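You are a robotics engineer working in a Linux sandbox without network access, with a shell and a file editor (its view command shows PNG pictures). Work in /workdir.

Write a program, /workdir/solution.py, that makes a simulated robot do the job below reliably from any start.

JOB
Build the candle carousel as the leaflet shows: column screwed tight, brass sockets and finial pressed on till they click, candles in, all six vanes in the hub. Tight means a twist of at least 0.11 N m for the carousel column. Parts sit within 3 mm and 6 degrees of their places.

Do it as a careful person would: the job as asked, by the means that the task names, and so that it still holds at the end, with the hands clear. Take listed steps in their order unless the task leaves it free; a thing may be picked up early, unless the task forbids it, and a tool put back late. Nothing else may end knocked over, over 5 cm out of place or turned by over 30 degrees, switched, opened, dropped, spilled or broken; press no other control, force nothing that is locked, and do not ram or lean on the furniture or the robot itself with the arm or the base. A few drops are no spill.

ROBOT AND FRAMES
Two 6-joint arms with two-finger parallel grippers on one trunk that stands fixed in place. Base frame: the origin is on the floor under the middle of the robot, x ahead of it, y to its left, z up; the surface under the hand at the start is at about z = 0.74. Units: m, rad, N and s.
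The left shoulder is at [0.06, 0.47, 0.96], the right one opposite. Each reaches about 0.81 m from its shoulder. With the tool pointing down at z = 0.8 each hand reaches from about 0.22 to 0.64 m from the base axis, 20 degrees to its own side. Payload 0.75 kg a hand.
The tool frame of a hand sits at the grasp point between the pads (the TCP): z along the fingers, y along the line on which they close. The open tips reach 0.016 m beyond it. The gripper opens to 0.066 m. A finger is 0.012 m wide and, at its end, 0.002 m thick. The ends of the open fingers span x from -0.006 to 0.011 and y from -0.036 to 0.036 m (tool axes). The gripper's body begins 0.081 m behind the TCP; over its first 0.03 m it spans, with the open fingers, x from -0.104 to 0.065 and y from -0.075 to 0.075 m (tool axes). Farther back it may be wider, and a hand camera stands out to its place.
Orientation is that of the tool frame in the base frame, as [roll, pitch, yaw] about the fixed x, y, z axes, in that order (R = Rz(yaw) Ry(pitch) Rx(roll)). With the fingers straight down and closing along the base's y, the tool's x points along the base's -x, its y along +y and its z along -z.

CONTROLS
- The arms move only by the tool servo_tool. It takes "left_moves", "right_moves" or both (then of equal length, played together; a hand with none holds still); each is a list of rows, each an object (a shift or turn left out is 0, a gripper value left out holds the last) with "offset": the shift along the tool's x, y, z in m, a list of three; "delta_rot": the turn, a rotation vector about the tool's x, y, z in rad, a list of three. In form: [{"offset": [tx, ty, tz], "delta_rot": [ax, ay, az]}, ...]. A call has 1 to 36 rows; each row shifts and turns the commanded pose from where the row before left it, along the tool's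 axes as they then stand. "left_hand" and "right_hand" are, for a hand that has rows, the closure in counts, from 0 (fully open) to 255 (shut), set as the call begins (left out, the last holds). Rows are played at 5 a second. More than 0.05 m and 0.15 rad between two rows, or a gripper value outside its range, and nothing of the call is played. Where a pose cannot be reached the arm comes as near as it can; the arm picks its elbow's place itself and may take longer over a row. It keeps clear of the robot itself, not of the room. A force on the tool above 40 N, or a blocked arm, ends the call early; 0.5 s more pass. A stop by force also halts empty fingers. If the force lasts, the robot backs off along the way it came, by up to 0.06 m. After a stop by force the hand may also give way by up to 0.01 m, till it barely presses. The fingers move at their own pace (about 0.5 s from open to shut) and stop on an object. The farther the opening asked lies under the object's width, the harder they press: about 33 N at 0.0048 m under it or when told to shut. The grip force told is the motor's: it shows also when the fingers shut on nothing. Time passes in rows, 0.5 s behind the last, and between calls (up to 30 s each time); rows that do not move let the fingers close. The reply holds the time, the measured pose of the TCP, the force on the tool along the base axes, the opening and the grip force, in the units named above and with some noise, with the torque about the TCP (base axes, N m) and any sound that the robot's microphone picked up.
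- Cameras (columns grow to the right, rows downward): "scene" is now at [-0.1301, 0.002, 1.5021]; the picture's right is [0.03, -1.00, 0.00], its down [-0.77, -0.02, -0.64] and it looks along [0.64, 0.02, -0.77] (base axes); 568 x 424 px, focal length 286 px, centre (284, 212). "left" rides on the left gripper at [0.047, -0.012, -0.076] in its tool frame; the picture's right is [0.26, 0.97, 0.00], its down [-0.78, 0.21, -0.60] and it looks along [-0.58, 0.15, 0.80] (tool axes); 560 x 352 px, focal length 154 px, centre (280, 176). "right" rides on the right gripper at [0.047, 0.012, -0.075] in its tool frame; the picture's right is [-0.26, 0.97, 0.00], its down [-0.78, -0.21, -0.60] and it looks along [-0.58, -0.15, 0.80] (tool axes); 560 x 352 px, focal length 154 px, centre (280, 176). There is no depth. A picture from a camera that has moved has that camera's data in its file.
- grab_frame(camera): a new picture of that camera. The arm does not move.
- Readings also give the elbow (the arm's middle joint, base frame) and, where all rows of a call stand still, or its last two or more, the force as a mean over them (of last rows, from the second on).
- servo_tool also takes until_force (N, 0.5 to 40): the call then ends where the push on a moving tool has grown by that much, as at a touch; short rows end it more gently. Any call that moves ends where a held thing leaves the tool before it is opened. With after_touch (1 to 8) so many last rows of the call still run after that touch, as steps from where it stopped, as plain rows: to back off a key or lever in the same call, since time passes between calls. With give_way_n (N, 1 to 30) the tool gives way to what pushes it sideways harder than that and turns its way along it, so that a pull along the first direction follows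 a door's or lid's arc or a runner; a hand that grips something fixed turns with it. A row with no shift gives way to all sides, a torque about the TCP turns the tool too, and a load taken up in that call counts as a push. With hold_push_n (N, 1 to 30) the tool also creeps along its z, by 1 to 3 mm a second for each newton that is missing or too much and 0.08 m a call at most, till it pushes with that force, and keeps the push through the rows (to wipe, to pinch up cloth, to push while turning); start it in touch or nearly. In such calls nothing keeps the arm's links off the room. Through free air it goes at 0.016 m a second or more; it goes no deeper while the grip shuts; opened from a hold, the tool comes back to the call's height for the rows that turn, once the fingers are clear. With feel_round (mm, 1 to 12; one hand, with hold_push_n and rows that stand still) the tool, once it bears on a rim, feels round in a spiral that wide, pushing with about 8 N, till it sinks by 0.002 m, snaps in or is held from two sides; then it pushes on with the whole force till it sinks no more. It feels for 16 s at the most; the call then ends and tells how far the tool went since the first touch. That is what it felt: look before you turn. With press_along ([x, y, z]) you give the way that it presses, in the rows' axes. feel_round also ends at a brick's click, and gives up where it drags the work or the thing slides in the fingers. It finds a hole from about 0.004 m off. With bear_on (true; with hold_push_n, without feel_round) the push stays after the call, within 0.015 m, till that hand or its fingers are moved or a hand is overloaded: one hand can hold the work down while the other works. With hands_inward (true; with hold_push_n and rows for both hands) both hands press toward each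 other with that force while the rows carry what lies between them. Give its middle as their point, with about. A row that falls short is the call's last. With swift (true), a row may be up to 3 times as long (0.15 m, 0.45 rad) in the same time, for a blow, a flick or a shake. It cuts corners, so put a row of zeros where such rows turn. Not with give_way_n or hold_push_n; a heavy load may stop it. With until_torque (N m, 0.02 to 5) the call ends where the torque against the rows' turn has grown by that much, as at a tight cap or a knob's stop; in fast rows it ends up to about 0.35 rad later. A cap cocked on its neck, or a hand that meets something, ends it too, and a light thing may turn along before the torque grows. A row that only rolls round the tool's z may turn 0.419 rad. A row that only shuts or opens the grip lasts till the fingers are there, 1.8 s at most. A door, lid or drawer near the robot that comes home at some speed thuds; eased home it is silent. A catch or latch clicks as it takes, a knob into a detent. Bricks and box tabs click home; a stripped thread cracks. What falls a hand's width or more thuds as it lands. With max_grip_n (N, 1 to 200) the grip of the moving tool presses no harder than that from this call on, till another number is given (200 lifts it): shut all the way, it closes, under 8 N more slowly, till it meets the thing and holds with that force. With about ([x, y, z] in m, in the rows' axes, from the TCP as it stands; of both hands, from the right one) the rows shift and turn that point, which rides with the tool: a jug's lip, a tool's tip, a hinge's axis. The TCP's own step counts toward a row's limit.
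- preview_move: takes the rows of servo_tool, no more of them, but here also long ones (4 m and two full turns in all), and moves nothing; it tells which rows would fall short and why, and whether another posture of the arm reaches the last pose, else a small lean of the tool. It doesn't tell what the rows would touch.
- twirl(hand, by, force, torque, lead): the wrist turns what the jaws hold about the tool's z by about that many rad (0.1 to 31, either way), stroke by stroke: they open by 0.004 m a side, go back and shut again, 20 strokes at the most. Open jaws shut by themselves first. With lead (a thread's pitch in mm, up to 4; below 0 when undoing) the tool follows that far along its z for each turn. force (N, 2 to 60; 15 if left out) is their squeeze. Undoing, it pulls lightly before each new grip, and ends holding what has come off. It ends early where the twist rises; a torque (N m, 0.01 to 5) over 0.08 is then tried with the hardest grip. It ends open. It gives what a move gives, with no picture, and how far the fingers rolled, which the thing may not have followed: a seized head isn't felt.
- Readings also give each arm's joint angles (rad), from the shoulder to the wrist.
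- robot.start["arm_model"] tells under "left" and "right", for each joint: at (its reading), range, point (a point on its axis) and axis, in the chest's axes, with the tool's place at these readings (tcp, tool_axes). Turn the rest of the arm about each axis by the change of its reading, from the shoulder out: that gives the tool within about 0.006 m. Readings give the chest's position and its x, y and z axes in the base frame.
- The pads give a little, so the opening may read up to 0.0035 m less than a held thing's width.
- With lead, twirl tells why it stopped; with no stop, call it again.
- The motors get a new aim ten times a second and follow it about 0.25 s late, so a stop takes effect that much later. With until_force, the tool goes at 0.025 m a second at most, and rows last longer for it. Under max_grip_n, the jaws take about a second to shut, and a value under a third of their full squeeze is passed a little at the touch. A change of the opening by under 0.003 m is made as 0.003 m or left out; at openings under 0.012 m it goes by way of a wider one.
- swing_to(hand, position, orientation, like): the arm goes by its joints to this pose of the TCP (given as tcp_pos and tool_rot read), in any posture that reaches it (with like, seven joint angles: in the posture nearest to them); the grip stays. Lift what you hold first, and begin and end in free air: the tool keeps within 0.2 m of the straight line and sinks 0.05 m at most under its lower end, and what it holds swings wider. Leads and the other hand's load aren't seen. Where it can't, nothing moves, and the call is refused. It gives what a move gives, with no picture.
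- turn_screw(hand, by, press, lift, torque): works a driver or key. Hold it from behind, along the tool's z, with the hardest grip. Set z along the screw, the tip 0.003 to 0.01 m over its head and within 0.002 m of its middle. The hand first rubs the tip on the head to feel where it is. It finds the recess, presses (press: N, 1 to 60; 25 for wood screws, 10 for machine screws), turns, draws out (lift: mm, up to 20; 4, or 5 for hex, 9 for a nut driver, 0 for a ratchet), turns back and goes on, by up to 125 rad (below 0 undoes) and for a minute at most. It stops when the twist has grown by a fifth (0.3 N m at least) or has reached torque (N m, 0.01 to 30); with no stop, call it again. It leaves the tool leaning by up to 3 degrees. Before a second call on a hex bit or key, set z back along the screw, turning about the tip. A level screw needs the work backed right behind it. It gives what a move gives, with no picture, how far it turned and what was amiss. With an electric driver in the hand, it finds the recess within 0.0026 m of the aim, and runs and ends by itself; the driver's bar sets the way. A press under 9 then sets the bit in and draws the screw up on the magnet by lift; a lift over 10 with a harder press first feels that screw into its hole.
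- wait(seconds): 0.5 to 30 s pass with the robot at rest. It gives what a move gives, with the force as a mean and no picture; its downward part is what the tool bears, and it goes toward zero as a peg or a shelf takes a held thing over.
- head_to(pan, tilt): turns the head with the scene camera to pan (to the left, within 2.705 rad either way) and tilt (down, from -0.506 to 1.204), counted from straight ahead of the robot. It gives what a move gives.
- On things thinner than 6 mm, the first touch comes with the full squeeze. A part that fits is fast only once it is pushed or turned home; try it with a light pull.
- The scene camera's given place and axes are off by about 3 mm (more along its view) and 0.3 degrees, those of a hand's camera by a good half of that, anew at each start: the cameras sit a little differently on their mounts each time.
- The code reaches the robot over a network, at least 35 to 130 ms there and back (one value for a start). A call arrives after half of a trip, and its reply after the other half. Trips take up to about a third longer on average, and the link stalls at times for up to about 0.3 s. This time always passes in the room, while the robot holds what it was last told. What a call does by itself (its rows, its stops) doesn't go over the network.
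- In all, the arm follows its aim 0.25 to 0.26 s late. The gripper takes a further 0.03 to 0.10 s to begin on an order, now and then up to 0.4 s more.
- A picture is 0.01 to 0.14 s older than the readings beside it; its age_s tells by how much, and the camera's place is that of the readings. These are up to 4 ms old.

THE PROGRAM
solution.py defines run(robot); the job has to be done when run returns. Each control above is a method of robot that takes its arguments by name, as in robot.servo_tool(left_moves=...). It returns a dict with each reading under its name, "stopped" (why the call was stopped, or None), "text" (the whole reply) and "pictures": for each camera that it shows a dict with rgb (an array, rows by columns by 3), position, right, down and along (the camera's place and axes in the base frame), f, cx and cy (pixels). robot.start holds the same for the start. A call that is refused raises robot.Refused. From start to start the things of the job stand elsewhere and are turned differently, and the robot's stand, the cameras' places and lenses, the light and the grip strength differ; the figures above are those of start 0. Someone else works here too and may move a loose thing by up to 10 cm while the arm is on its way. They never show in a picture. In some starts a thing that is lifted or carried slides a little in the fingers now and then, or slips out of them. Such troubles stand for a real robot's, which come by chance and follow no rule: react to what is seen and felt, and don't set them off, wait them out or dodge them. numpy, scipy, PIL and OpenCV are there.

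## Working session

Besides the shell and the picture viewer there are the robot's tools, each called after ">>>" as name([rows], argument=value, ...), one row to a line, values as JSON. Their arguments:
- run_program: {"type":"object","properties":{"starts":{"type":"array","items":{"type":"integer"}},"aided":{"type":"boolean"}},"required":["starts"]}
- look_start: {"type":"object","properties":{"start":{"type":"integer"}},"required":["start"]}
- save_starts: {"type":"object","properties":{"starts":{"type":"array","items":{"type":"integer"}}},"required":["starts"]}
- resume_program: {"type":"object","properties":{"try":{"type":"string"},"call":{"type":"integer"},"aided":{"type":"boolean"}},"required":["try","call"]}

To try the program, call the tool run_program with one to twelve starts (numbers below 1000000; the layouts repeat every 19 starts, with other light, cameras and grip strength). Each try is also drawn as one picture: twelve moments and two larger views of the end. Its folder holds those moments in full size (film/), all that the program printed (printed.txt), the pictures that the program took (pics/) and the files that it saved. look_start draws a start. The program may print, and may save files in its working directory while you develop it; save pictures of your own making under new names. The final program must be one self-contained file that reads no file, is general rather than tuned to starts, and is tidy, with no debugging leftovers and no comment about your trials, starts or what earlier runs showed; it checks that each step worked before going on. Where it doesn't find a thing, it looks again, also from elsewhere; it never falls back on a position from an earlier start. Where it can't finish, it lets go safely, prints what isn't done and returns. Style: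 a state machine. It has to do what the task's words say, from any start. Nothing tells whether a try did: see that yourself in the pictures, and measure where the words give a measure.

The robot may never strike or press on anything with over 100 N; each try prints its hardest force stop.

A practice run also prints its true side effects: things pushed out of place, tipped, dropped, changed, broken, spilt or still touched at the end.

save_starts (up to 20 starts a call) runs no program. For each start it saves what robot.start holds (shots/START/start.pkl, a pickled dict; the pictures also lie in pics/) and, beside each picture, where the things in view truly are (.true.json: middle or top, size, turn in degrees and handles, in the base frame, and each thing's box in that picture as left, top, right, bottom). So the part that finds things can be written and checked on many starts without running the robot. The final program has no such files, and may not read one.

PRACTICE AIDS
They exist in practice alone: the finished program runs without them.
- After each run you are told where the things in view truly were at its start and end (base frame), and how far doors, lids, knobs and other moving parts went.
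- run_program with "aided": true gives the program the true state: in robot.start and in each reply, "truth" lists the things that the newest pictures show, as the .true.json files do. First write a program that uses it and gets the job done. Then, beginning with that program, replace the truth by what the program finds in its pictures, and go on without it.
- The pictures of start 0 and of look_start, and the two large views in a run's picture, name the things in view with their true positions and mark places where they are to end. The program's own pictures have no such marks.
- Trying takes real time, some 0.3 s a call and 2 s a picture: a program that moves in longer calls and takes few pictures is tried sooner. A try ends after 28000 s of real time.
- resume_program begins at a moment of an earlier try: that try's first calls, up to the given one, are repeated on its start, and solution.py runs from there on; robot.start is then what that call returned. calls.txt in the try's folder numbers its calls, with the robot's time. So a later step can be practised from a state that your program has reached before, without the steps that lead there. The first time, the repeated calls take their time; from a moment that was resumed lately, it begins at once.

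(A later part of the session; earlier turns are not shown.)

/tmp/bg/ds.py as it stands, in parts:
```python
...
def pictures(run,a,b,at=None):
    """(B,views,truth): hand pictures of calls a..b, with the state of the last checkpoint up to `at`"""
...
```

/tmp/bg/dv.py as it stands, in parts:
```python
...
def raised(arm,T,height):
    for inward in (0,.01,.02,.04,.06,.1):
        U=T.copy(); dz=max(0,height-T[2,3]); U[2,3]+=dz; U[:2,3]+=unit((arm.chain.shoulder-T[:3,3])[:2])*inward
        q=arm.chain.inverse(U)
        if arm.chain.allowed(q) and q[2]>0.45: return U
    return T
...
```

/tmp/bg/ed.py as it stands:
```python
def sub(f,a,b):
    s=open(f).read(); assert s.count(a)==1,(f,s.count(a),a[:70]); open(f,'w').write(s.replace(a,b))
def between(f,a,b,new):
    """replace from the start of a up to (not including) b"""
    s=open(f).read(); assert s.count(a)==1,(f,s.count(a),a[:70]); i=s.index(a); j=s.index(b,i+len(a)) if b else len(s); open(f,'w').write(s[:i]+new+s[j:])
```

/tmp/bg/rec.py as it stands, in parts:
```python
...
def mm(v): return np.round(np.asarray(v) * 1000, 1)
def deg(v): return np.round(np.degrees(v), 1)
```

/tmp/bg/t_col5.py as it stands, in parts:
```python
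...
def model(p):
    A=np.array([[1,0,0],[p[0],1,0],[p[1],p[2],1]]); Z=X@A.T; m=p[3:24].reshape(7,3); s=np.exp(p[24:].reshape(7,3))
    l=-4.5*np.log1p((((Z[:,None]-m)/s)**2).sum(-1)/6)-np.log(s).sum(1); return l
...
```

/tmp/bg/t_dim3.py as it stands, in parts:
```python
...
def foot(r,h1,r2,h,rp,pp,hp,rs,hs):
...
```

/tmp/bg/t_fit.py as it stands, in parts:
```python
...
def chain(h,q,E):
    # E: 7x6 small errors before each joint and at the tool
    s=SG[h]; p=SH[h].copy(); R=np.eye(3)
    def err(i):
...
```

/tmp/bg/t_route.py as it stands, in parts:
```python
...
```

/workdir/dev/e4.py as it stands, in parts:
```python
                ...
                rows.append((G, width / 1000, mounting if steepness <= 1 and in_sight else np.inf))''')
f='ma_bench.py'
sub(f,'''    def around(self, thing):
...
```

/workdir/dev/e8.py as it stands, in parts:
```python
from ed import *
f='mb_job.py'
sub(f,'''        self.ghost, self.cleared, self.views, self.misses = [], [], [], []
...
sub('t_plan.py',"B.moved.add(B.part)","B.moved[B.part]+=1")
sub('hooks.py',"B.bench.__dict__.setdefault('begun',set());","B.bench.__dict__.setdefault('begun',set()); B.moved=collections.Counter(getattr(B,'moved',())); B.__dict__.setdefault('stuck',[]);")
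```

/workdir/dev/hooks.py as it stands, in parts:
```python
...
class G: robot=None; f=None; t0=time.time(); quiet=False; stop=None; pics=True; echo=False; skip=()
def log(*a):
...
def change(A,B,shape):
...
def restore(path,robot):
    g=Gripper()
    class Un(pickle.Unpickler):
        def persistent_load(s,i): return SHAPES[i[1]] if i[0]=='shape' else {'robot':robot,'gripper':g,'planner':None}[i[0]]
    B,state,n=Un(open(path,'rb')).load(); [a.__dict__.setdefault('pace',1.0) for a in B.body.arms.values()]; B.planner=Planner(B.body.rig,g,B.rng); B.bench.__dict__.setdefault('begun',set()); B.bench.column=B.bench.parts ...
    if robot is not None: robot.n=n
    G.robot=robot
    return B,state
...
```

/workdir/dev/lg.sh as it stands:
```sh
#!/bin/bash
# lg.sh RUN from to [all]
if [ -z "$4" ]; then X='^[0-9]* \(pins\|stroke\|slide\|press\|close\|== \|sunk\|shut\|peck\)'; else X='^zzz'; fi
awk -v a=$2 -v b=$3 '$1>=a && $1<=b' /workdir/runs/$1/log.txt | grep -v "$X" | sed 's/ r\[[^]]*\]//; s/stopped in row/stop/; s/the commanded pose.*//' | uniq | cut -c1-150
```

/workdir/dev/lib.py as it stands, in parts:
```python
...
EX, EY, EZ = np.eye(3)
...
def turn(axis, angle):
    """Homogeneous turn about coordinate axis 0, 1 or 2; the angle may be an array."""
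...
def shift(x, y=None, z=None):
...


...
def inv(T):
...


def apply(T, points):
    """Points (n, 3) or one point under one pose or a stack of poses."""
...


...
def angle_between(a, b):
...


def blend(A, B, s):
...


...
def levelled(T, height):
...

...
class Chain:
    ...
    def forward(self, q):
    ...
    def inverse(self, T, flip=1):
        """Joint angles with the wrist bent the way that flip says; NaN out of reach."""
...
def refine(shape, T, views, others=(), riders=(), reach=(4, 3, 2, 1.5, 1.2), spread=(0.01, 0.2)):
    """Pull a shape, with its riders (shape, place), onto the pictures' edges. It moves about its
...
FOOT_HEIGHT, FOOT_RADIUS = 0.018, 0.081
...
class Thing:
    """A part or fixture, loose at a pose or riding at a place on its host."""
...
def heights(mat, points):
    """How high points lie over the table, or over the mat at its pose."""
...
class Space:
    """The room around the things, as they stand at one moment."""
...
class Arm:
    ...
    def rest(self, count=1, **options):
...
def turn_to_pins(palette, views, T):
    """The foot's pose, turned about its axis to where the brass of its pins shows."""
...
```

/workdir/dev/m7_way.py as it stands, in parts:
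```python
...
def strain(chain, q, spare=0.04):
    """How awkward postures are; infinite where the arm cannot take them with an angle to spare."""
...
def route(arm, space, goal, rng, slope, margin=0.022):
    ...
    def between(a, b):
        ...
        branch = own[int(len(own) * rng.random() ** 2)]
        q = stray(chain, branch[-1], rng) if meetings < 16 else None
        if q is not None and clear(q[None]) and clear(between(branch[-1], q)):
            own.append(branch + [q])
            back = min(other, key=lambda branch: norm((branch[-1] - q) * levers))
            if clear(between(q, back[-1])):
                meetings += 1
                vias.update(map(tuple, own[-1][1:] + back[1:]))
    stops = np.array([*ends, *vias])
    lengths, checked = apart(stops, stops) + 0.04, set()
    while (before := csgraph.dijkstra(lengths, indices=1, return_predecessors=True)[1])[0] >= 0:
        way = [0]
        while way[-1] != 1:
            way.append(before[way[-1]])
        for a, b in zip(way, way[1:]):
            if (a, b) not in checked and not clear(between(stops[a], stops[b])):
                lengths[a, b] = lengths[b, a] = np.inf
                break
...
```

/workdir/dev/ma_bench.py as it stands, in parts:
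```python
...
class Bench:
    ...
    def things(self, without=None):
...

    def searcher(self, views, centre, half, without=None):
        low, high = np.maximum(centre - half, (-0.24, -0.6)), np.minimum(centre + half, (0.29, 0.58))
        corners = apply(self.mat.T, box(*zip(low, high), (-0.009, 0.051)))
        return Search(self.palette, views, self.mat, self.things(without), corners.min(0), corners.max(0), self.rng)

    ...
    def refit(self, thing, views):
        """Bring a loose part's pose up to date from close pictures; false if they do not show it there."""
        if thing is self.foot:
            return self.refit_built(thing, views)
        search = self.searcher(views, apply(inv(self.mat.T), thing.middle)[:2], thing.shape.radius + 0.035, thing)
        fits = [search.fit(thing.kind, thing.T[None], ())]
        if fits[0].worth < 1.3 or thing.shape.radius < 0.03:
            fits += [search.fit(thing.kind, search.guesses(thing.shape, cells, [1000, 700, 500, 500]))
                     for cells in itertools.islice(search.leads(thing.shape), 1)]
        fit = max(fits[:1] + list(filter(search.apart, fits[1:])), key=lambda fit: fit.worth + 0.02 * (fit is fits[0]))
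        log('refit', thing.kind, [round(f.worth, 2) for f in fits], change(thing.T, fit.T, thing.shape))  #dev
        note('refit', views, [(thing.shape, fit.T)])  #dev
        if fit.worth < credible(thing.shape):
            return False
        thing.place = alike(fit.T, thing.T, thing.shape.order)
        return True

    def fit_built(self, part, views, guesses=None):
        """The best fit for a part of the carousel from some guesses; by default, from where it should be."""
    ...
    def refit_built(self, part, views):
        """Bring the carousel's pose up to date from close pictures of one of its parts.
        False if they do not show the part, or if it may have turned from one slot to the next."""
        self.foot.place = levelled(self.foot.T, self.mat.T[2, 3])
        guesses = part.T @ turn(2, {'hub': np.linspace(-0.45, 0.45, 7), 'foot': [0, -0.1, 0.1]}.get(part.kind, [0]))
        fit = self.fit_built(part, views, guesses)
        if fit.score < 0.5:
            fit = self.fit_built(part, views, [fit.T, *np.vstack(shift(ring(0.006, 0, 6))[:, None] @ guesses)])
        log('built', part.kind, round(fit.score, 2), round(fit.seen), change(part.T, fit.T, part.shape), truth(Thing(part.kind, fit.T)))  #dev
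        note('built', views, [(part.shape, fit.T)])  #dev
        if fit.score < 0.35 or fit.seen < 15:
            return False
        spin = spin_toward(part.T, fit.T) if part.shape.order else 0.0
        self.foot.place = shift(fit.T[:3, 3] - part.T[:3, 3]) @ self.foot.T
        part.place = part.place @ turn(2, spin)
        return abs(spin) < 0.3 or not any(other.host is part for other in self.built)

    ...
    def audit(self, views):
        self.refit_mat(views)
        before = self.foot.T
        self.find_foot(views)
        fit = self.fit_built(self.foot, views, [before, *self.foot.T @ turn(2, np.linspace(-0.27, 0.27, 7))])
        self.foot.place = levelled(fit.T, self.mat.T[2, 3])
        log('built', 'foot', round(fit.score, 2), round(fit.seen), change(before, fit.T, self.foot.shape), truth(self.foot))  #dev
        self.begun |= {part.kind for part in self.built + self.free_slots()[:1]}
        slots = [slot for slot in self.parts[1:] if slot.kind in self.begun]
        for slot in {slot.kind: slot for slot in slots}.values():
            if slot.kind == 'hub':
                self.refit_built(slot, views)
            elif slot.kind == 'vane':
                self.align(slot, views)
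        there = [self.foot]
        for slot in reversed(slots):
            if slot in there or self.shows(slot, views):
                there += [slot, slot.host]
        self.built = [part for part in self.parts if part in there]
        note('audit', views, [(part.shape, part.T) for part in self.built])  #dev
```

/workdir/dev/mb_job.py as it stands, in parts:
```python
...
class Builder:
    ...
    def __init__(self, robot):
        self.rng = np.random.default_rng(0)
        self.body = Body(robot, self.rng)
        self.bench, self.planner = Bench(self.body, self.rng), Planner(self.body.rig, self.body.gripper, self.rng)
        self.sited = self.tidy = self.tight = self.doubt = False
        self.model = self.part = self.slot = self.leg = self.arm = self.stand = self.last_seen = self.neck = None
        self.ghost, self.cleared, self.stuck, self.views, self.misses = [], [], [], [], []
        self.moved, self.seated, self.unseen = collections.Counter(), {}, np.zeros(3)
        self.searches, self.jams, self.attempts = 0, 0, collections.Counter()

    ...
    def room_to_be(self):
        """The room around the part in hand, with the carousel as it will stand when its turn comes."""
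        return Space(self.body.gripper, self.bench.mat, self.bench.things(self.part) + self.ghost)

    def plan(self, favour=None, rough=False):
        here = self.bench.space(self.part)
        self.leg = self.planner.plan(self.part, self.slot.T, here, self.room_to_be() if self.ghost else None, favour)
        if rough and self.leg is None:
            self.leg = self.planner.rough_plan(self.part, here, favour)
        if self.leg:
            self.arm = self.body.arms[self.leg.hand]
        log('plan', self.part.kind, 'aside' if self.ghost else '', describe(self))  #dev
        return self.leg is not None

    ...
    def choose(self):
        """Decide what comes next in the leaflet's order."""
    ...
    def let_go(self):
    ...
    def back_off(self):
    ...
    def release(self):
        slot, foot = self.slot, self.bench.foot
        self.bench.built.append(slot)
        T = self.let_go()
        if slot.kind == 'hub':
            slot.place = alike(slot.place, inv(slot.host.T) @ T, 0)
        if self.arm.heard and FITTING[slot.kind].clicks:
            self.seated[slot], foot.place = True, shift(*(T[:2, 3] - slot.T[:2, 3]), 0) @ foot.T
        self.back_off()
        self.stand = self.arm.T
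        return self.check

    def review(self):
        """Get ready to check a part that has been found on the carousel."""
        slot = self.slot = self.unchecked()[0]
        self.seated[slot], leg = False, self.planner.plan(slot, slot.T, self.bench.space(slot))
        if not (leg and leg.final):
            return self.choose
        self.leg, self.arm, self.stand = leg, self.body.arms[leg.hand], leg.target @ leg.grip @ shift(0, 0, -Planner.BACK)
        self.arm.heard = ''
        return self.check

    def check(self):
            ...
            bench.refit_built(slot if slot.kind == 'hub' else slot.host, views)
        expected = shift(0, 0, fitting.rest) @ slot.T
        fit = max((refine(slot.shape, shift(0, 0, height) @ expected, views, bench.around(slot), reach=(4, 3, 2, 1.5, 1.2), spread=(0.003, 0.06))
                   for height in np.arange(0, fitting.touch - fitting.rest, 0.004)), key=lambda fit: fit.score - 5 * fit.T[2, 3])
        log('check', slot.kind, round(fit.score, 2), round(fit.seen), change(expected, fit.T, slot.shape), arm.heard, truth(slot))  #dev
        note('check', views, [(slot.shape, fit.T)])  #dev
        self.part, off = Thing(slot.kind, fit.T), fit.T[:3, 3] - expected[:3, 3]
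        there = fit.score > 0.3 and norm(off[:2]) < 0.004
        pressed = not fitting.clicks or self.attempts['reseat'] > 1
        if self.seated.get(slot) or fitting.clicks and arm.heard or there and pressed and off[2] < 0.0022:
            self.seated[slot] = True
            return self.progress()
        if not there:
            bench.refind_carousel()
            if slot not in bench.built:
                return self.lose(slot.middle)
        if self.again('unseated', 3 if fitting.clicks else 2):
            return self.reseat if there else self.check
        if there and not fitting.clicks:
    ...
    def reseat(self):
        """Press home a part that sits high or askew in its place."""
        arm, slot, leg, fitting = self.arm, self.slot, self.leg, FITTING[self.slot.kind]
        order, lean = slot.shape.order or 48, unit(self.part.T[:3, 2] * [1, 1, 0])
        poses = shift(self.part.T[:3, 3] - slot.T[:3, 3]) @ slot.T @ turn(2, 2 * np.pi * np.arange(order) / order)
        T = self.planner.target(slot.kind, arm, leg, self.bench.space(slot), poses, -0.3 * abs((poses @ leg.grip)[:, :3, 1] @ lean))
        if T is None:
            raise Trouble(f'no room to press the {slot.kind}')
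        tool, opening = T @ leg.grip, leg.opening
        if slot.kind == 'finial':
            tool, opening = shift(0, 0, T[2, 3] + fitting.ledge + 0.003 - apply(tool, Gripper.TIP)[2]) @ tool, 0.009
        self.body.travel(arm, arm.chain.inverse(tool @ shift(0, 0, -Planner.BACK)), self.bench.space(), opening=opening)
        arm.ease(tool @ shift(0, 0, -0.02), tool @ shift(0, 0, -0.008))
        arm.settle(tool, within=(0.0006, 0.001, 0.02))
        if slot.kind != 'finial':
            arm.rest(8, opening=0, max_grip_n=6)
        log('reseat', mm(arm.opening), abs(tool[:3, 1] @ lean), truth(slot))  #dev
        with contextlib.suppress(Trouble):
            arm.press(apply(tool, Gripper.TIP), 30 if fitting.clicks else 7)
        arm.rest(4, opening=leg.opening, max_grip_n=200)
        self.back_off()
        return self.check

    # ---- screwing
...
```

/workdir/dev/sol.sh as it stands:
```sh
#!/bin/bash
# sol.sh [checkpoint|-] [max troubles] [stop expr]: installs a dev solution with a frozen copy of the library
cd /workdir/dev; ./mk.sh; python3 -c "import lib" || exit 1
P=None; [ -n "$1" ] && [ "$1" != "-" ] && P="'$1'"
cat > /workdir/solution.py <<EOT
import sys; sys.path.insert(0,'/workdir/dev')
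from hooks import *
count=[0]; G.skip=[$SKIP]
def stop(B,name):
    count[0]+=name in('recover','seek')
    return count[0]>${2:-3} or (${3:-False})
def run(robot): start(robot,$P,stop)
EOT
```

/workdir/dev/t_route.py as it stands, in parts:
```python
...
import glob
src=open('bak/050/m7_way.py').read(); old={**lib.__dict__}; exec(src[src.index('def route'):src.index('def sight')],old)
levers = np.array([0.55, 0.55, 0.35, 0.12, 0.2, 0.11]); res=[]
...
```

```bash
cd /workdir/dev; cat ds.py | head -60; grep -n "def refine" -A62 m3_shape.py; grep -n "def find_level" -A42 m8_find.py
```

```text
"""datasets of recorded views"""
from hooks import *
import glob
G.pics=False; G.f=open('/dev/null','w')
class Stub:
    def __init__(s,r): s.r=r
    def grab_frame(s,camera): return s.r
def events(run,tag,count):
    """yields (n,B,views,truth,line) for log lines starting with tag"""
    L={}
    for l in open(f'/workdir/runs/{run}/log.txt'):
        if l.split(' ',1)[-1].startswith(tag): L.setdefault(int(l.split()[0]),l.strip())
    ck=sorted(glob.glob(f'/workdir/runs/{run}/s/*.pkl')); ns=[int(os.path.basename(c)[:4]) for c in ck]
    f=open(f'/workdir/runs/{run}/calls.pkl','rb'); i=-1; pics=[]; last=None
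    while L and i<max(L):
        try: n,k,r=pickle.load(f)
        except Exception: break
        i+=1
        if not isinstance(r,dict): continue
        if 'left_tcp_pos' in r: last=r
        if n=='grab_frame': pics=pics[-13:]+[(k['camera'],r,last)]
        if i in L:
            js=[j for j in range(len(ns)) if ns[j]<i or (tag=='held' and ns[j]==i and 'mount' in ck[j])]
            B,st=restore(ck[js[-1]],None); views=[]; B.state=st
            for cam,r,rep in pics[-count:]:
                p=r['pictures'][cam]
                if p['rgb'].ndim<3: p['rgb']=cv2.imdecode(p['rgb'],cv2.IMREAD_COLOR)
                arm=B.body.arms[cam]; arm.note(rep); arm.robot=Stub(r)
                if rep[cam+'_grip_force']<3: arm.load=None
                views.append(arm.look()); arm.robot=None
            tr={}
            for _,r,rep in pics[-count:]:
                for t in (r.get('truth') or rep['truth']): tr[(t['name'],tuple(np.round(np.array(t['centre'])/.004)))]=t
            yield i,B,views,list(tr.values()),L[i]
def pictures(run,a,b,at=None):
    """(B,views,truth): hand pictures of calls a..b, with the state of the last checkpoint up to `at`"""
    ck=sorted(glob.glob(f'/workdir/runs/{run}/s/*.pkl')); ck=[c for c in ck if int(os.path.basename(c)[:4])<=(at or b)] or ck[:1]
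    B,st=restore(ck[-1],None); views=[]; tr={}
    with open(f'/workdir/runs/{run}/calls.pkl','rb') as f:
        for i in range(b+1):
            n,k,r=pickle.load(f)
            if not isinstance(r,dict): continue
            if 'left_tcp_pos' in r: rep=r
            if i>=a:
                for t in r.get('truth') or []: tr[(t['name'],tuple(np.round(np.array(t['centre'])/.004)))]=t
            if n=='grab_frame' and i>=a and k['camera']!='scene':
                cam=k['camera']; p=r['pictures'][cam]; p['rgb']=cv2.imdecode(p['rgb'],cv2.IMREAD_COLOR)
                arm=B.body.arms[cam]; arm.note(rep); arm.robot=Stub(r)
                if rep[cam+'_grip_force']<3: arm.load=None
                views.append(arm.look()); arm.robot=None
    return B,views,list(tr.values())
def crops(views,p,size=60,scale=2,items=(),cols=5,out='/workdir/v/a.png'):
    vs=best_views(views,np.array([p]),2*cols)
    sheet([draw(v,list(items),scale,np.array(p),size) for v in vs],cols,out)
238:def refine(shape, T, views, others=(), riders=(), reach=(4, 3, 2, 1.5, 1.2), spread=(0.01, 0.2)):
239-    """Pull a shape, with its riders (shape, place), onto the pictures' edges. It moves about its
240-    middle; `spread` (m and rad, one figure each or one for each base axis) holds it to the first guess."""
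241-    first, stiffness = T, np.diag(np.repeat(spread, 6 // len(spread)) ** -2.0)
242-    for step, width in enumerate(tuple(reach) + (reach[-1],)):
243-        centre, parts = apply(T, shape.middle), [(shape, T)] + [(rider, T @ place) for rider, place in riders]
244-        H, b, (hit, total) = map(sum, zip(*(edge_terms(parts, centre, view, others, width) for view in views)))
245-        if step == len(reach):
246-            return Fit(T, hit / (total + 1e-6), total, H)
247-        away = np.r_[centre - apply(first, shape.middle), rotvec(T @ inv(first))]
248-        move = np.linalg.solve(H + stiffness, b - stiffness @ away)
249-        T = shift(move[:3]) @ turned(T, move[3:], centre)
250-
251-
252-def polish(rig, views, bodies):
253-    """Calibrate further on the edges of level bodies: things that lie at a known height."""
254-    first, prior = rig.errors(), 0.15 * rig.information + np.diag(rig.SPREAD ** -2)
255-    stiffness = np.diag(np.array([0.05, 0.05, 0.0003, 0.0003, 0.0003, 0.2]) ** -2)
256-    heights = [body[0].T[2, 3] for body in bodies]
257-    for width in (10, 8, 6, 5, 4, 3, 2.5, 2, 1.5, 1.5, 1.2, 1.2):
258-        shifts, turns = rig.rates(views)
259-        H, b, terms = prior.copy(), prior @ (first - rig.errors()), []
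260-        for body, height in zip(bodies, heights):
261-            T = body[0].T
262-            own, mixed = stiffness.copy(), np.zeros((6, len(first)))
263-            pull = stiffness @ np.r_[0, 0, height - T[2, 3], arc(T[:3, 2], EZ)]
264-            for view, d_eye, d_turn in zip(views, shifts, turns):
265-                Hv, bv, _ = edge_terms([(thing.shape, thing.T) for thing in body], T[:3, 3], view, (), width)
266-                D = -np.c_[d_eye + np.cross(d_turn, T[:3, 3] - view.eye), d_turn].T
267-                own, mixed, pull = own + Hv, mixed + Hv @ D, pull + bv
268-                H, b = H + D.T @ Hv @ D, b + D.T @ bv
269-            terms.append(np.linalg.solve(own, np.c_[pull, mixed]))
270-            H, b = H - mixed.T @ terms[-1][:, 1:], b - mixed.T @ terms[-1][:, 0]
271-        change = np.linalg.solve(H, b)
272-        rig.adopt(rig.errors() + change, views)
273-        for body, term in zip(bodies, terms):
274-            move = term[:, 0] - term[:, 1:] @ change
275-            body[0].place = shift(move[:3]) @ turned(body[0].T, move[3:])
175:def find_level(palette, views, shape, guess, reach, spin, rng):
176-    """A fit for a big level thing, within a reach (x, y) and a turn of a guess."""
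177-    corners, margin = apply(guess, shape.corners), np.r_[np.add(reach, 0.05), 0]
178-    volume = Volume(palette, views, corners.min(0) - margin, corners.max(0) + margin, 0.007 + 0.015 * shape.radius)
179-    fits = []
180-    for x, y, yaw in rng.uniform(-1, 1, (4, 3, 1500)) * np.r_[reach, spin][:, None]:
181-        T = climb(guess @ shift(x, y, 0) @ turn(2, yaw), lambda poses: (poses, volume.match(shape, poses)),
182-                  np.zeros(3), np.array([0.03, 0.03, 0, 0, 0, min(spin, 0.06)]), rng, [100, 30, 10], 500)[0]
183-        fits.append(refine(shape, T, views, reach=(10, 8, 6, 4, 3, 2, 1.5), spread=(0.02, 0.02, 1e-4, 1e-4, 1e-4, 0.1)))
184-        fits[-1].worth = fits[-1].score + volume.match(shape, T[None])[0]
185-    return max(fits, key=lambda fit: fit.worth)
186-
187-
188-def turn_to_pins(palette, views, T):
189-    """The foot's pose, turned about its axis to where the brass of its pins shows."""
190-    brass = palette.agreement(views, apply(T, ring(62, 22, 180) / 1000))[:, Palette.NAMES.index('brass')]
191-    brass = ndimage.gaussian_filter1d(np.sqrt(brass).reshape(4, -1).sum(0), 1.0, mode='wrap')
192-    return T @ turn(2, brass.argmax() * np.pi / 90 - np.pi / 4)
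193-
194-
195-def find_held(shape, held, lens, down):
196-    """A fit for a part between the fingers (tool's frame), which may have slid, most likely downward, or pivoted there.
197-    The highlights on brass can look like a pivot, so those light parts are taken to slide only."""
198-    def fit_from(T):
199-        spread = (0.0005, 0.0001, 0.0005, 0.003, 0.003, 0.003) if shiny else (0.001, 0.0001, 0.001, 0.003, 0.02, 0.003)
200-        return refine(shape, T, [lens], reach=(4, 3, 2, 1.5, 1.2), spread=spread)
201-
202-    def worth(fit):
203-        slide = apply(fit.T @ inv(held), pads) - pads
204-        return fit.score - 10 * abs(slide @ down) - 35 * norm(np.cross(slide, down)) - 0.2 * norm(rotvec(fit.T @ inv(held)))
205-
206-    shiny, pads, down = shape.materials[0] == 'brass', Gripper.TIP - 0.004 * EZ, unit(down * [1, 0, 1])
207-    pivots = shift(pads) @ turn(1, np.radians(np.outer((-1, 1), (3, 6, 10, 14, 18, 24, 30)).ravel())) @ shift(-pads)
208-    slides = shift(box((-0.006, -0.003, 0, 0.002, 0.004, 0.006, 0.009), (-0.003, 0, 0.003), (0,)) @ [down, np.cross(down, EY), EY])
209-    best, margin = fit_from(held), 0.04 if shape.radius > 0.03 else 0.14
210-    for _ in range(3):
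211-        other = max(map(fit_from, (slides if shiny else np.vstack([pivots, slides])) @ best.T), key=worth)
212-        if worth(other) < worth(best) + margin:
213-            break
214-        best, margin = other, 0.02
215-    return best
216-
217-
```

```bash
cd /workdir/dev; cat > /tmp/e5.py <<'E'
import sys; sys.path.insert(0,'/workdir/dev')
from ed import *
f='ma_bench.py'
sub(f,"    def searcher(self",'''    def fit_leaning(self, views):
        """The best fit for the bare foot as it would lie with one side on top of something."""
        sides = turn(2, np.arange(8) * np.pi / 4) @ shift(FOOT_RADIUS * EX)
        fit = max((refine(self.foot.shape, T, views, reach=(14, 10, 8, 6, 4, 3, 2, 1.5), spread=(0.02, 0.15))
                   for T in self.foot.T @ sides @ turn(1, 0.12) @ inv(sides)), key=lambda fit: fit.score)
        return self.fit_built(self.foot, views, [turn_to_pins(self.palette, views, fit.T)])

    def searcher(self''')
sub(f,"""        self.foot.place = levelled(fit.T, self.mat.T[2, 3])
        log('built', 'foot'""","""        self.foot.place = levelled(fit.T, self.mat.T[2, 3])
        if fit.score < 0.5 and self.built == [self.foot]:
            leaning = self.fit_leaning(views)
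            log('leaning', round(leaning.score, 2), change(fit.T, leaning.T, self.foot.shape))  #dev
            if leaning.score > fit.score + 0.08:
                self.foot.place = leaning.T
        log('built', 'foot'""")
sub(f,"""        self.foot.place = levelled(self.foot.T, self.mat.T[2, 3])
        guesses""","""        if angle_between(self.foot.T[:3, 2], EZ) < 0.03:
            self.foot.place = levelled(self.foot.T, self.mat.T[2, 3])
        guesses""")
sub(f,"""            return self.refit_built(thing, views)
""","""            return self.refit_built(thing, views)
        if heights(self.mat.T, apply(thing.T, thing.shape.corners)).min() > FOOT_HEIGHT + 0.005:
            return self.fit_built(thing, views).score > 0.3
""")
f='m7_way.py'
sub(f,"    stops = np.array([*ends, *vias])\n","""    raised = np.vstack(chain.inverse(shift(0, 0, [[0.02], [0.04], [0.07], [0.11], [0.17], [0.24]]) @ chain.forward(ends)))
    stops = np.array([*ends, *vias, *raised[np.isfinite(strain(chain, raised))]])
""")
f='mb_job.py'
between(f,'        """The room around the part in hand, with the carousel','    def plan(self, favour','''        """The room around the part in hand, with the carousel as it will stand when its turn comes, and the foot's way there."""
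        way = [] if self.sited else [Thing('foot', blend(self.bench.foot.T, self.model[0].T, share)) for share in (0.25, 0.5, 0.75)]
        return Space(self.body.gripper, self.bench.mat, self.bench.things(self.part) + self.ghost + way)

''')
sub(f,"self.sited = self.tidy = self.tight = self.doubt = False","self.sited = self.tidy = self.tight = self.doubt = self.felt_home = False")
sub(f,"""        T = self.let_go()
        if slot.kind == 'hub':""","""        T = self.let_go()
        self.felt_home = T[2, 3] < slot.T[2, 3] + 0.002
        if slot.kind == 'hub':""")
sub(f,"        self.arm.heard = ''\n        return self.check","        self.arm.heard, self.felt_home = '', False\n        return self.check")
sub(f,"""        pressed = not fitting.clicks or self.attempts['reseat'] > 1
        if self.seated.get(slot) or fitting.clicks and arm.heard or there and pressed and off[2] < 0.0022:
""","""        if fitting.clicks:
            home = arm.heard or there and self.attempts['reseat'] > 1 and off[2] < 0.0022
        else:
            home = there and off[2] < (0.0036 if self.felt_home else 0.0022)
        if home:
""")
sub(f,"""        arm.rest(4, opening=leg.opening, max_grip_n=200)
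        self.back_off()
        return self.check""","""        arm.rest(4, opening=leg.opening, max_grip_n=200)
        self.felt_home = True
        self.back_off()
        return self.check""")
sub('hooks.py',"dict(tidy=B.sited,","dict(felt_home=False,tidy=B.sited,")
E
python3 /tmp/e5.py; ./mk.sh; grep -n "seated" mb_job.py; cat > /tmp/t_l.py <<'E'
import sys; sys.path.insert(0,'/workdir/dev')
from ds import *
G.echo=True
for a,b in ((171,182),(191,202),(209,220),(227,238)):
    B,views,tr=pictures('052_start86',a,b,170); t=time.time()
    B.bench.audit(views); f=B.bench.foot
    print(mm(f.middle),deg(angle_between(f.T[:3,2],EZ)),deg(np.arctan2(f.T[1,0],f.T[0,0])),[(t['centre'],t['tilt'],t['yaw']) for t in tr if 'foot' in t['name']],time.time()-t)
    _,v2,_=pictures('052_start86',b+1,b+8,170); print(B.bench.refit(f,v2[:3]))
B.doubt=False; s=B.choose(); print(s.__name__, s().__name__)
E
python3 /tmp/t_l.py
```

```text
41:        self.moved, self.seated, self.unseen = collections.Counter(), {}, np.zeros(3)
60:        undone += [slot.kind for slot in self.bench.parts[2:] if slot not in self.bench.built or not self.seated.get(slot)]
166:        return [slot for slot in self.bench.parts[2:] if slot in self.bench.built and slot not in self.seated]
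181:        self.seated = {slot: sure for slot, sure in self.seated.items() if slot in bench.built}
451:            self.seated[slot], foot.place = True, shift(*(T[:2, 3] - slot.T[:2, 3]), 0) @ foot.T
459:        self.seated[slot], leg = False, self.planner.plan(slot, slot.T, self.bench.space(slot))
486:            self.seated[slot] = True
492:        if self.again('unseated', 3 if fitting.clicks else 2):
498:        self.seated[slot] = False
0 mat 0.48 414 d[0. -0.2 0.1] r[0. 0. 0.1]
0 leaning 0.62 d[4.4 10.7 9.4] r[-6.5 -2.3 0.7]
0 built foot 0.17 412 d[-41.2 -82.3  1.3] r[-0.1 0. -8.8] 
0 audit column False 0.06 307 d[-1. -0.6 0.2] r[-0.1 0.3 -0. ] 
[456.7  10.1 775.4] 7.0 -5.6 [([0.455, 0.009, 0.776], 7, -96.0)] 3.044867515563965
0 built foot 0.7 174 d[-0.5 -0.5 -0.6] r[-0.1 -0.1 -0.1] 
True
0 mat 0.52 453 d[-0.2 -0.3 -0. ] r[0. -0. -0.]
0 leaning 0.73 d[-2.6 -0.6 8.2] r[-6.6 -2.9 -4.8]
0 built foot 0.37 445 d[-34.7 -71.2  2.4] r[0. -0. -3.3] 
0 audit column False 0.1 307 d[0.4 -0.3 0. ] r[0.1 -0.1 0. ] 
[456.1   9.9 775.4] 7.2 -5.7 [([0.455, 0.009, 0.776], 7, -96.0)] 2.956178665161133
0 built foot 0.71 167 d[-0.2 -0.5 -0.5] r[0. -0. 0.] 
True
0 mat 0.59 462 d[-0.2 -0.1 -0. ] r[0. -0. -0.]
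0 leaning 0.72 d[-2.1 -0.6 8.1] r[-6.8 -2.9 -1.6]
0 built foot 0.4 479 d[-35.3 -71.2  2.4] r[-0.1 -0. -6.2] 
0 audit column False 0.09 362 d[-0.1 0.2 0.1] r[0.1 -0.1 0. ] 
[456.   10.  775.2] 7.4 -5.3 [([0.455, 0.009, 0.776], 7, -96.0)] 2.9715938568115234
0 built foot 0.7 165 d[-0. -0.4 -0.3] r[0.1 0.1 -0.5] 
True
0 mat 0.53 533 d[-0.1 -0.1 -0. ] r[0. -0. -0.]
0 leaning 0.71 d[0.9 -0.8 8.5] r[-6.6 -2.6 0.6]
0 built foot 0.32 444 d[-38. -70.9  1.9] r[-0.1 -0. -8.6] 
0 audit column False 0.06 264 d[0.2 0.3 -0.2] r[-0. -0. 0.] 
[456.3   9.9 775.1] 7.1 -5.6 [([0.455, 0.009, 0.776], 7, -96.0)] 3.063812732696533
0 built foot 0.67 179 d[-0.1 -0.3 -0.2] r[-0.1 0.1 -0.3] 
True
0 plan foot 0.4 w8.0 R13@[15 -71]t7(0.2) R15(0.1)
clear_site approach
```

```bash
cd /workdir/dev; timeout 400 python3 t_route.py; ./sol.sh 052_start86/s/0170_choose.pkl 5 "G.robot.n>250"
```

```text
(no output)
```

>>> resume_program(try="052_start86", call=170, aided=true)

```text
start 86: the program ran to its end; ended at 467 s after 82 calls; force stops 0; side effects: cc column is still touched; picture: runs/053_start86/film.png
truly, at the start (base frame, m): carousel foot middle [0.493, 0.08, 0.766], turned -88.0 degrees; chime candle middle [0.344, -0.256, 0.79], turned -88.0 degrees; chime candle middle [0.414, -0.253, 0.79], turned -88.0 degrees; chime candle middle [0.484, -0.251, 0.79], turned -88.0 degrees; chime candle middle [0.554, -0.249, 0.79], turned -88.0 degrees; fan hub middle [0.34, 0.135, 0.761], turned -12.0 degrees; fan vane middle [0.342, 0.395, 0.764], turned 2.0 degrees; fan vane middle [0.345, 0.32, 0.764], turned 2.0 degrees; fan vane middle [0.347, 0.245, 0.764], turned 2.0 degrees; fan vane middle [0.582, 0.393, 0.751], turned 152.0 degrees; fan vane middle [0.5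, 0.325, 0.764], turned 2.0 degrees; fan vane middle [0.502, 0.25, 0.764], turned 2.0 degrees; carousel column middle [0.4, -0.329, 0.755], turned 166.0 degrees; candle socket middle [0.321, -0.293, 0.763], turned 81.0 degrees; candle socket middle [0.561, -0.338, 0.753], turned 4.0 degrees; candle socket middle [0.332, 0.039, 0.763], turned 14.0 degrees
truly, at the end (base frame, m): carousel foot middle [0.358, -0.116, 0.766], turned -130.0 degrees; chime candle middle [0.344, -0.256, 0.79], turned -88.0 degrees; chime candle middle [0.414, -0.253, 0.79], turned -88.0 degrees; chime candle middle [0.484, -0.251, 0.79], turned -88.0 degrees; chime candle middle [0.554, -0.249, 0.79], turned -88.0 degrees; fan hub middle [0.34, 0.135, 0.761], turned -12.0 degrees; fan vane middle [0.342, 0.395, 0.764], turned 2.0 degrees; fan vane middle [0.345, 0.32, 0.764], turned 2.0 degrees; fan vane middle [0.347, 0.245, 0.764], turned 2.0 degrees; fan vane middle [0.582, 0.393, 0.751], turned 152.0 degrees; fan vane middle [0.5, 0.325, 0.764], turned 2.0 degrees; fan vane middle [0.502, 0.25, 0.764], turned 2.0 degrees; carousel column middle [0.358, -0.116, 0.865], turned 3.0 degrees; candle socket middle [0.321, -0.293, 0.763], turned 81.0 degrees; candle socket middle [0.561, -0.338, 0.753], turned 4.0 degrees; candle socket middle [0.332, 0.039, 0.763], turned 14.0 degrees
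stopped at 252
calls 252 345s cpu 14s
```

```bash
cd /workdir/dev; sed -i 's/\[:120\]/[:40]/' t_route.py; time timeout 400 python3 -u t_route.py; ./lg.sh 053_start86 170 252 all | cut -c1-150 | grep -v "=="
```

```text
[[ nan 0.   6.85 1.27 5.   5.55]
 [ nan 0.   6.68 1.09 5.   5.  ]
 [ nan 0.   6.73 1.43 4.   3.87]]
40 [0 0 0 0 0 0]
[0.6  2.42 1.14 0.62 2.75 1.6 ] [0.96 3.   2.55 0.95 4.   2.89]
[]
182 mat 0.5 419 d[-0.1 0.5 0. ]
182 leaning 0.59 d[4.2 10.8 9.2]
182 built foot 0.17 418 d[-41.1 -82.2  1.6] TRUE d[-1.6 -1.2 0.5] tilt 7/7 yaw -96/-6
182 audit column False 0.07 314 d[-0.5 -0.1 -0.3] TRUE d[-52.6 -350.2 -113.1] tilt 98/7
182 plan foot 0.4 w8.0 R12@[15 -70]t7(0.2) R15(0.1)
190 built foot 0.72 182 d[-0.5 -0.7 -0.6] TRUE d[-1.1 -0.5 1.1] tilt 7/7 yaw -96/-6
190 plan foot -0.6 w8.0 R12@[15 -71]t7(-0.8) R15(0.1)
195 close 0.72 0.71 d[-0. -0. -0.]
197 shut [0.9 -0.4 0.2] width 6.8 8.0
198 lift [-0.8 -1.6 16.4] [1.83 2.6 -5.58]
199 held 0.75 55 d[-0.2 0. -0.9] w 6.8 TRUE d[-1. -0.  0.9] tilt 8/8 yaw -96/-6
202 held 0.75 55 d[-0. -0. -0.] w 6.8 TRUE d[-1.4 -0.4 0.8] tilt 1/1 yaw -130/-40
208 down [-1.5 -0.9 0.1]
211 plan column 3.2 w22.0 R55@[34 -382]t98(2.3) R45(0.6)
217 refit column [(1.29), (0.97)] d[-0.  0.1 -1.2]
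217 plan column 2.2 w22.0 R54@[34 -382]t98(1.3) R45(0.6)
222 close 0.65 0.56 d[-0.1 -0.1 -0. ]
230 shut [-0.7 -0.3 0.5] width 20.5 22.0
231 lift [3.1 -0.2 33.3] [2.39 0.08 -5.82]
232 held 0.52 46 d[-0.2 -0.1 0.3] w 20.5 TRUE d[-2.5 -0.8 1.1] tilt 98/98
238 held 0.54 46 d[0.1 -0.1 -0. ] w 20.5 TRUE d[-1.4 0.8 1.3] tilt 0/0
238 built foot 0.79 124 d[-0.5 0.5 0.5] TRUE d[-1.3 -0.8 0.8] tilt 0/0 yaw -130/-40
238 audit column False 0.05 136 d[-0.1 -0.6 -0.5] TRUE d[-14.3 41.2 65.5] tilt 0/0
250 peck [0. 0.] [-0.9 -0.7 -5.1] tool [0.5 -1.  0.5]
252 sunk 5.3 [-5.41 -4.71 6.77]
real	2m52.042s
user	2m47.596s
sys	0m3.576s
```

```bash
cd /workdir/dev; ./sol.sh - 40 "G.robot.n>2500"; mkdir -p bak/054; cp m*_*.py hooks.py bak/054
```

```text
(no output)
```

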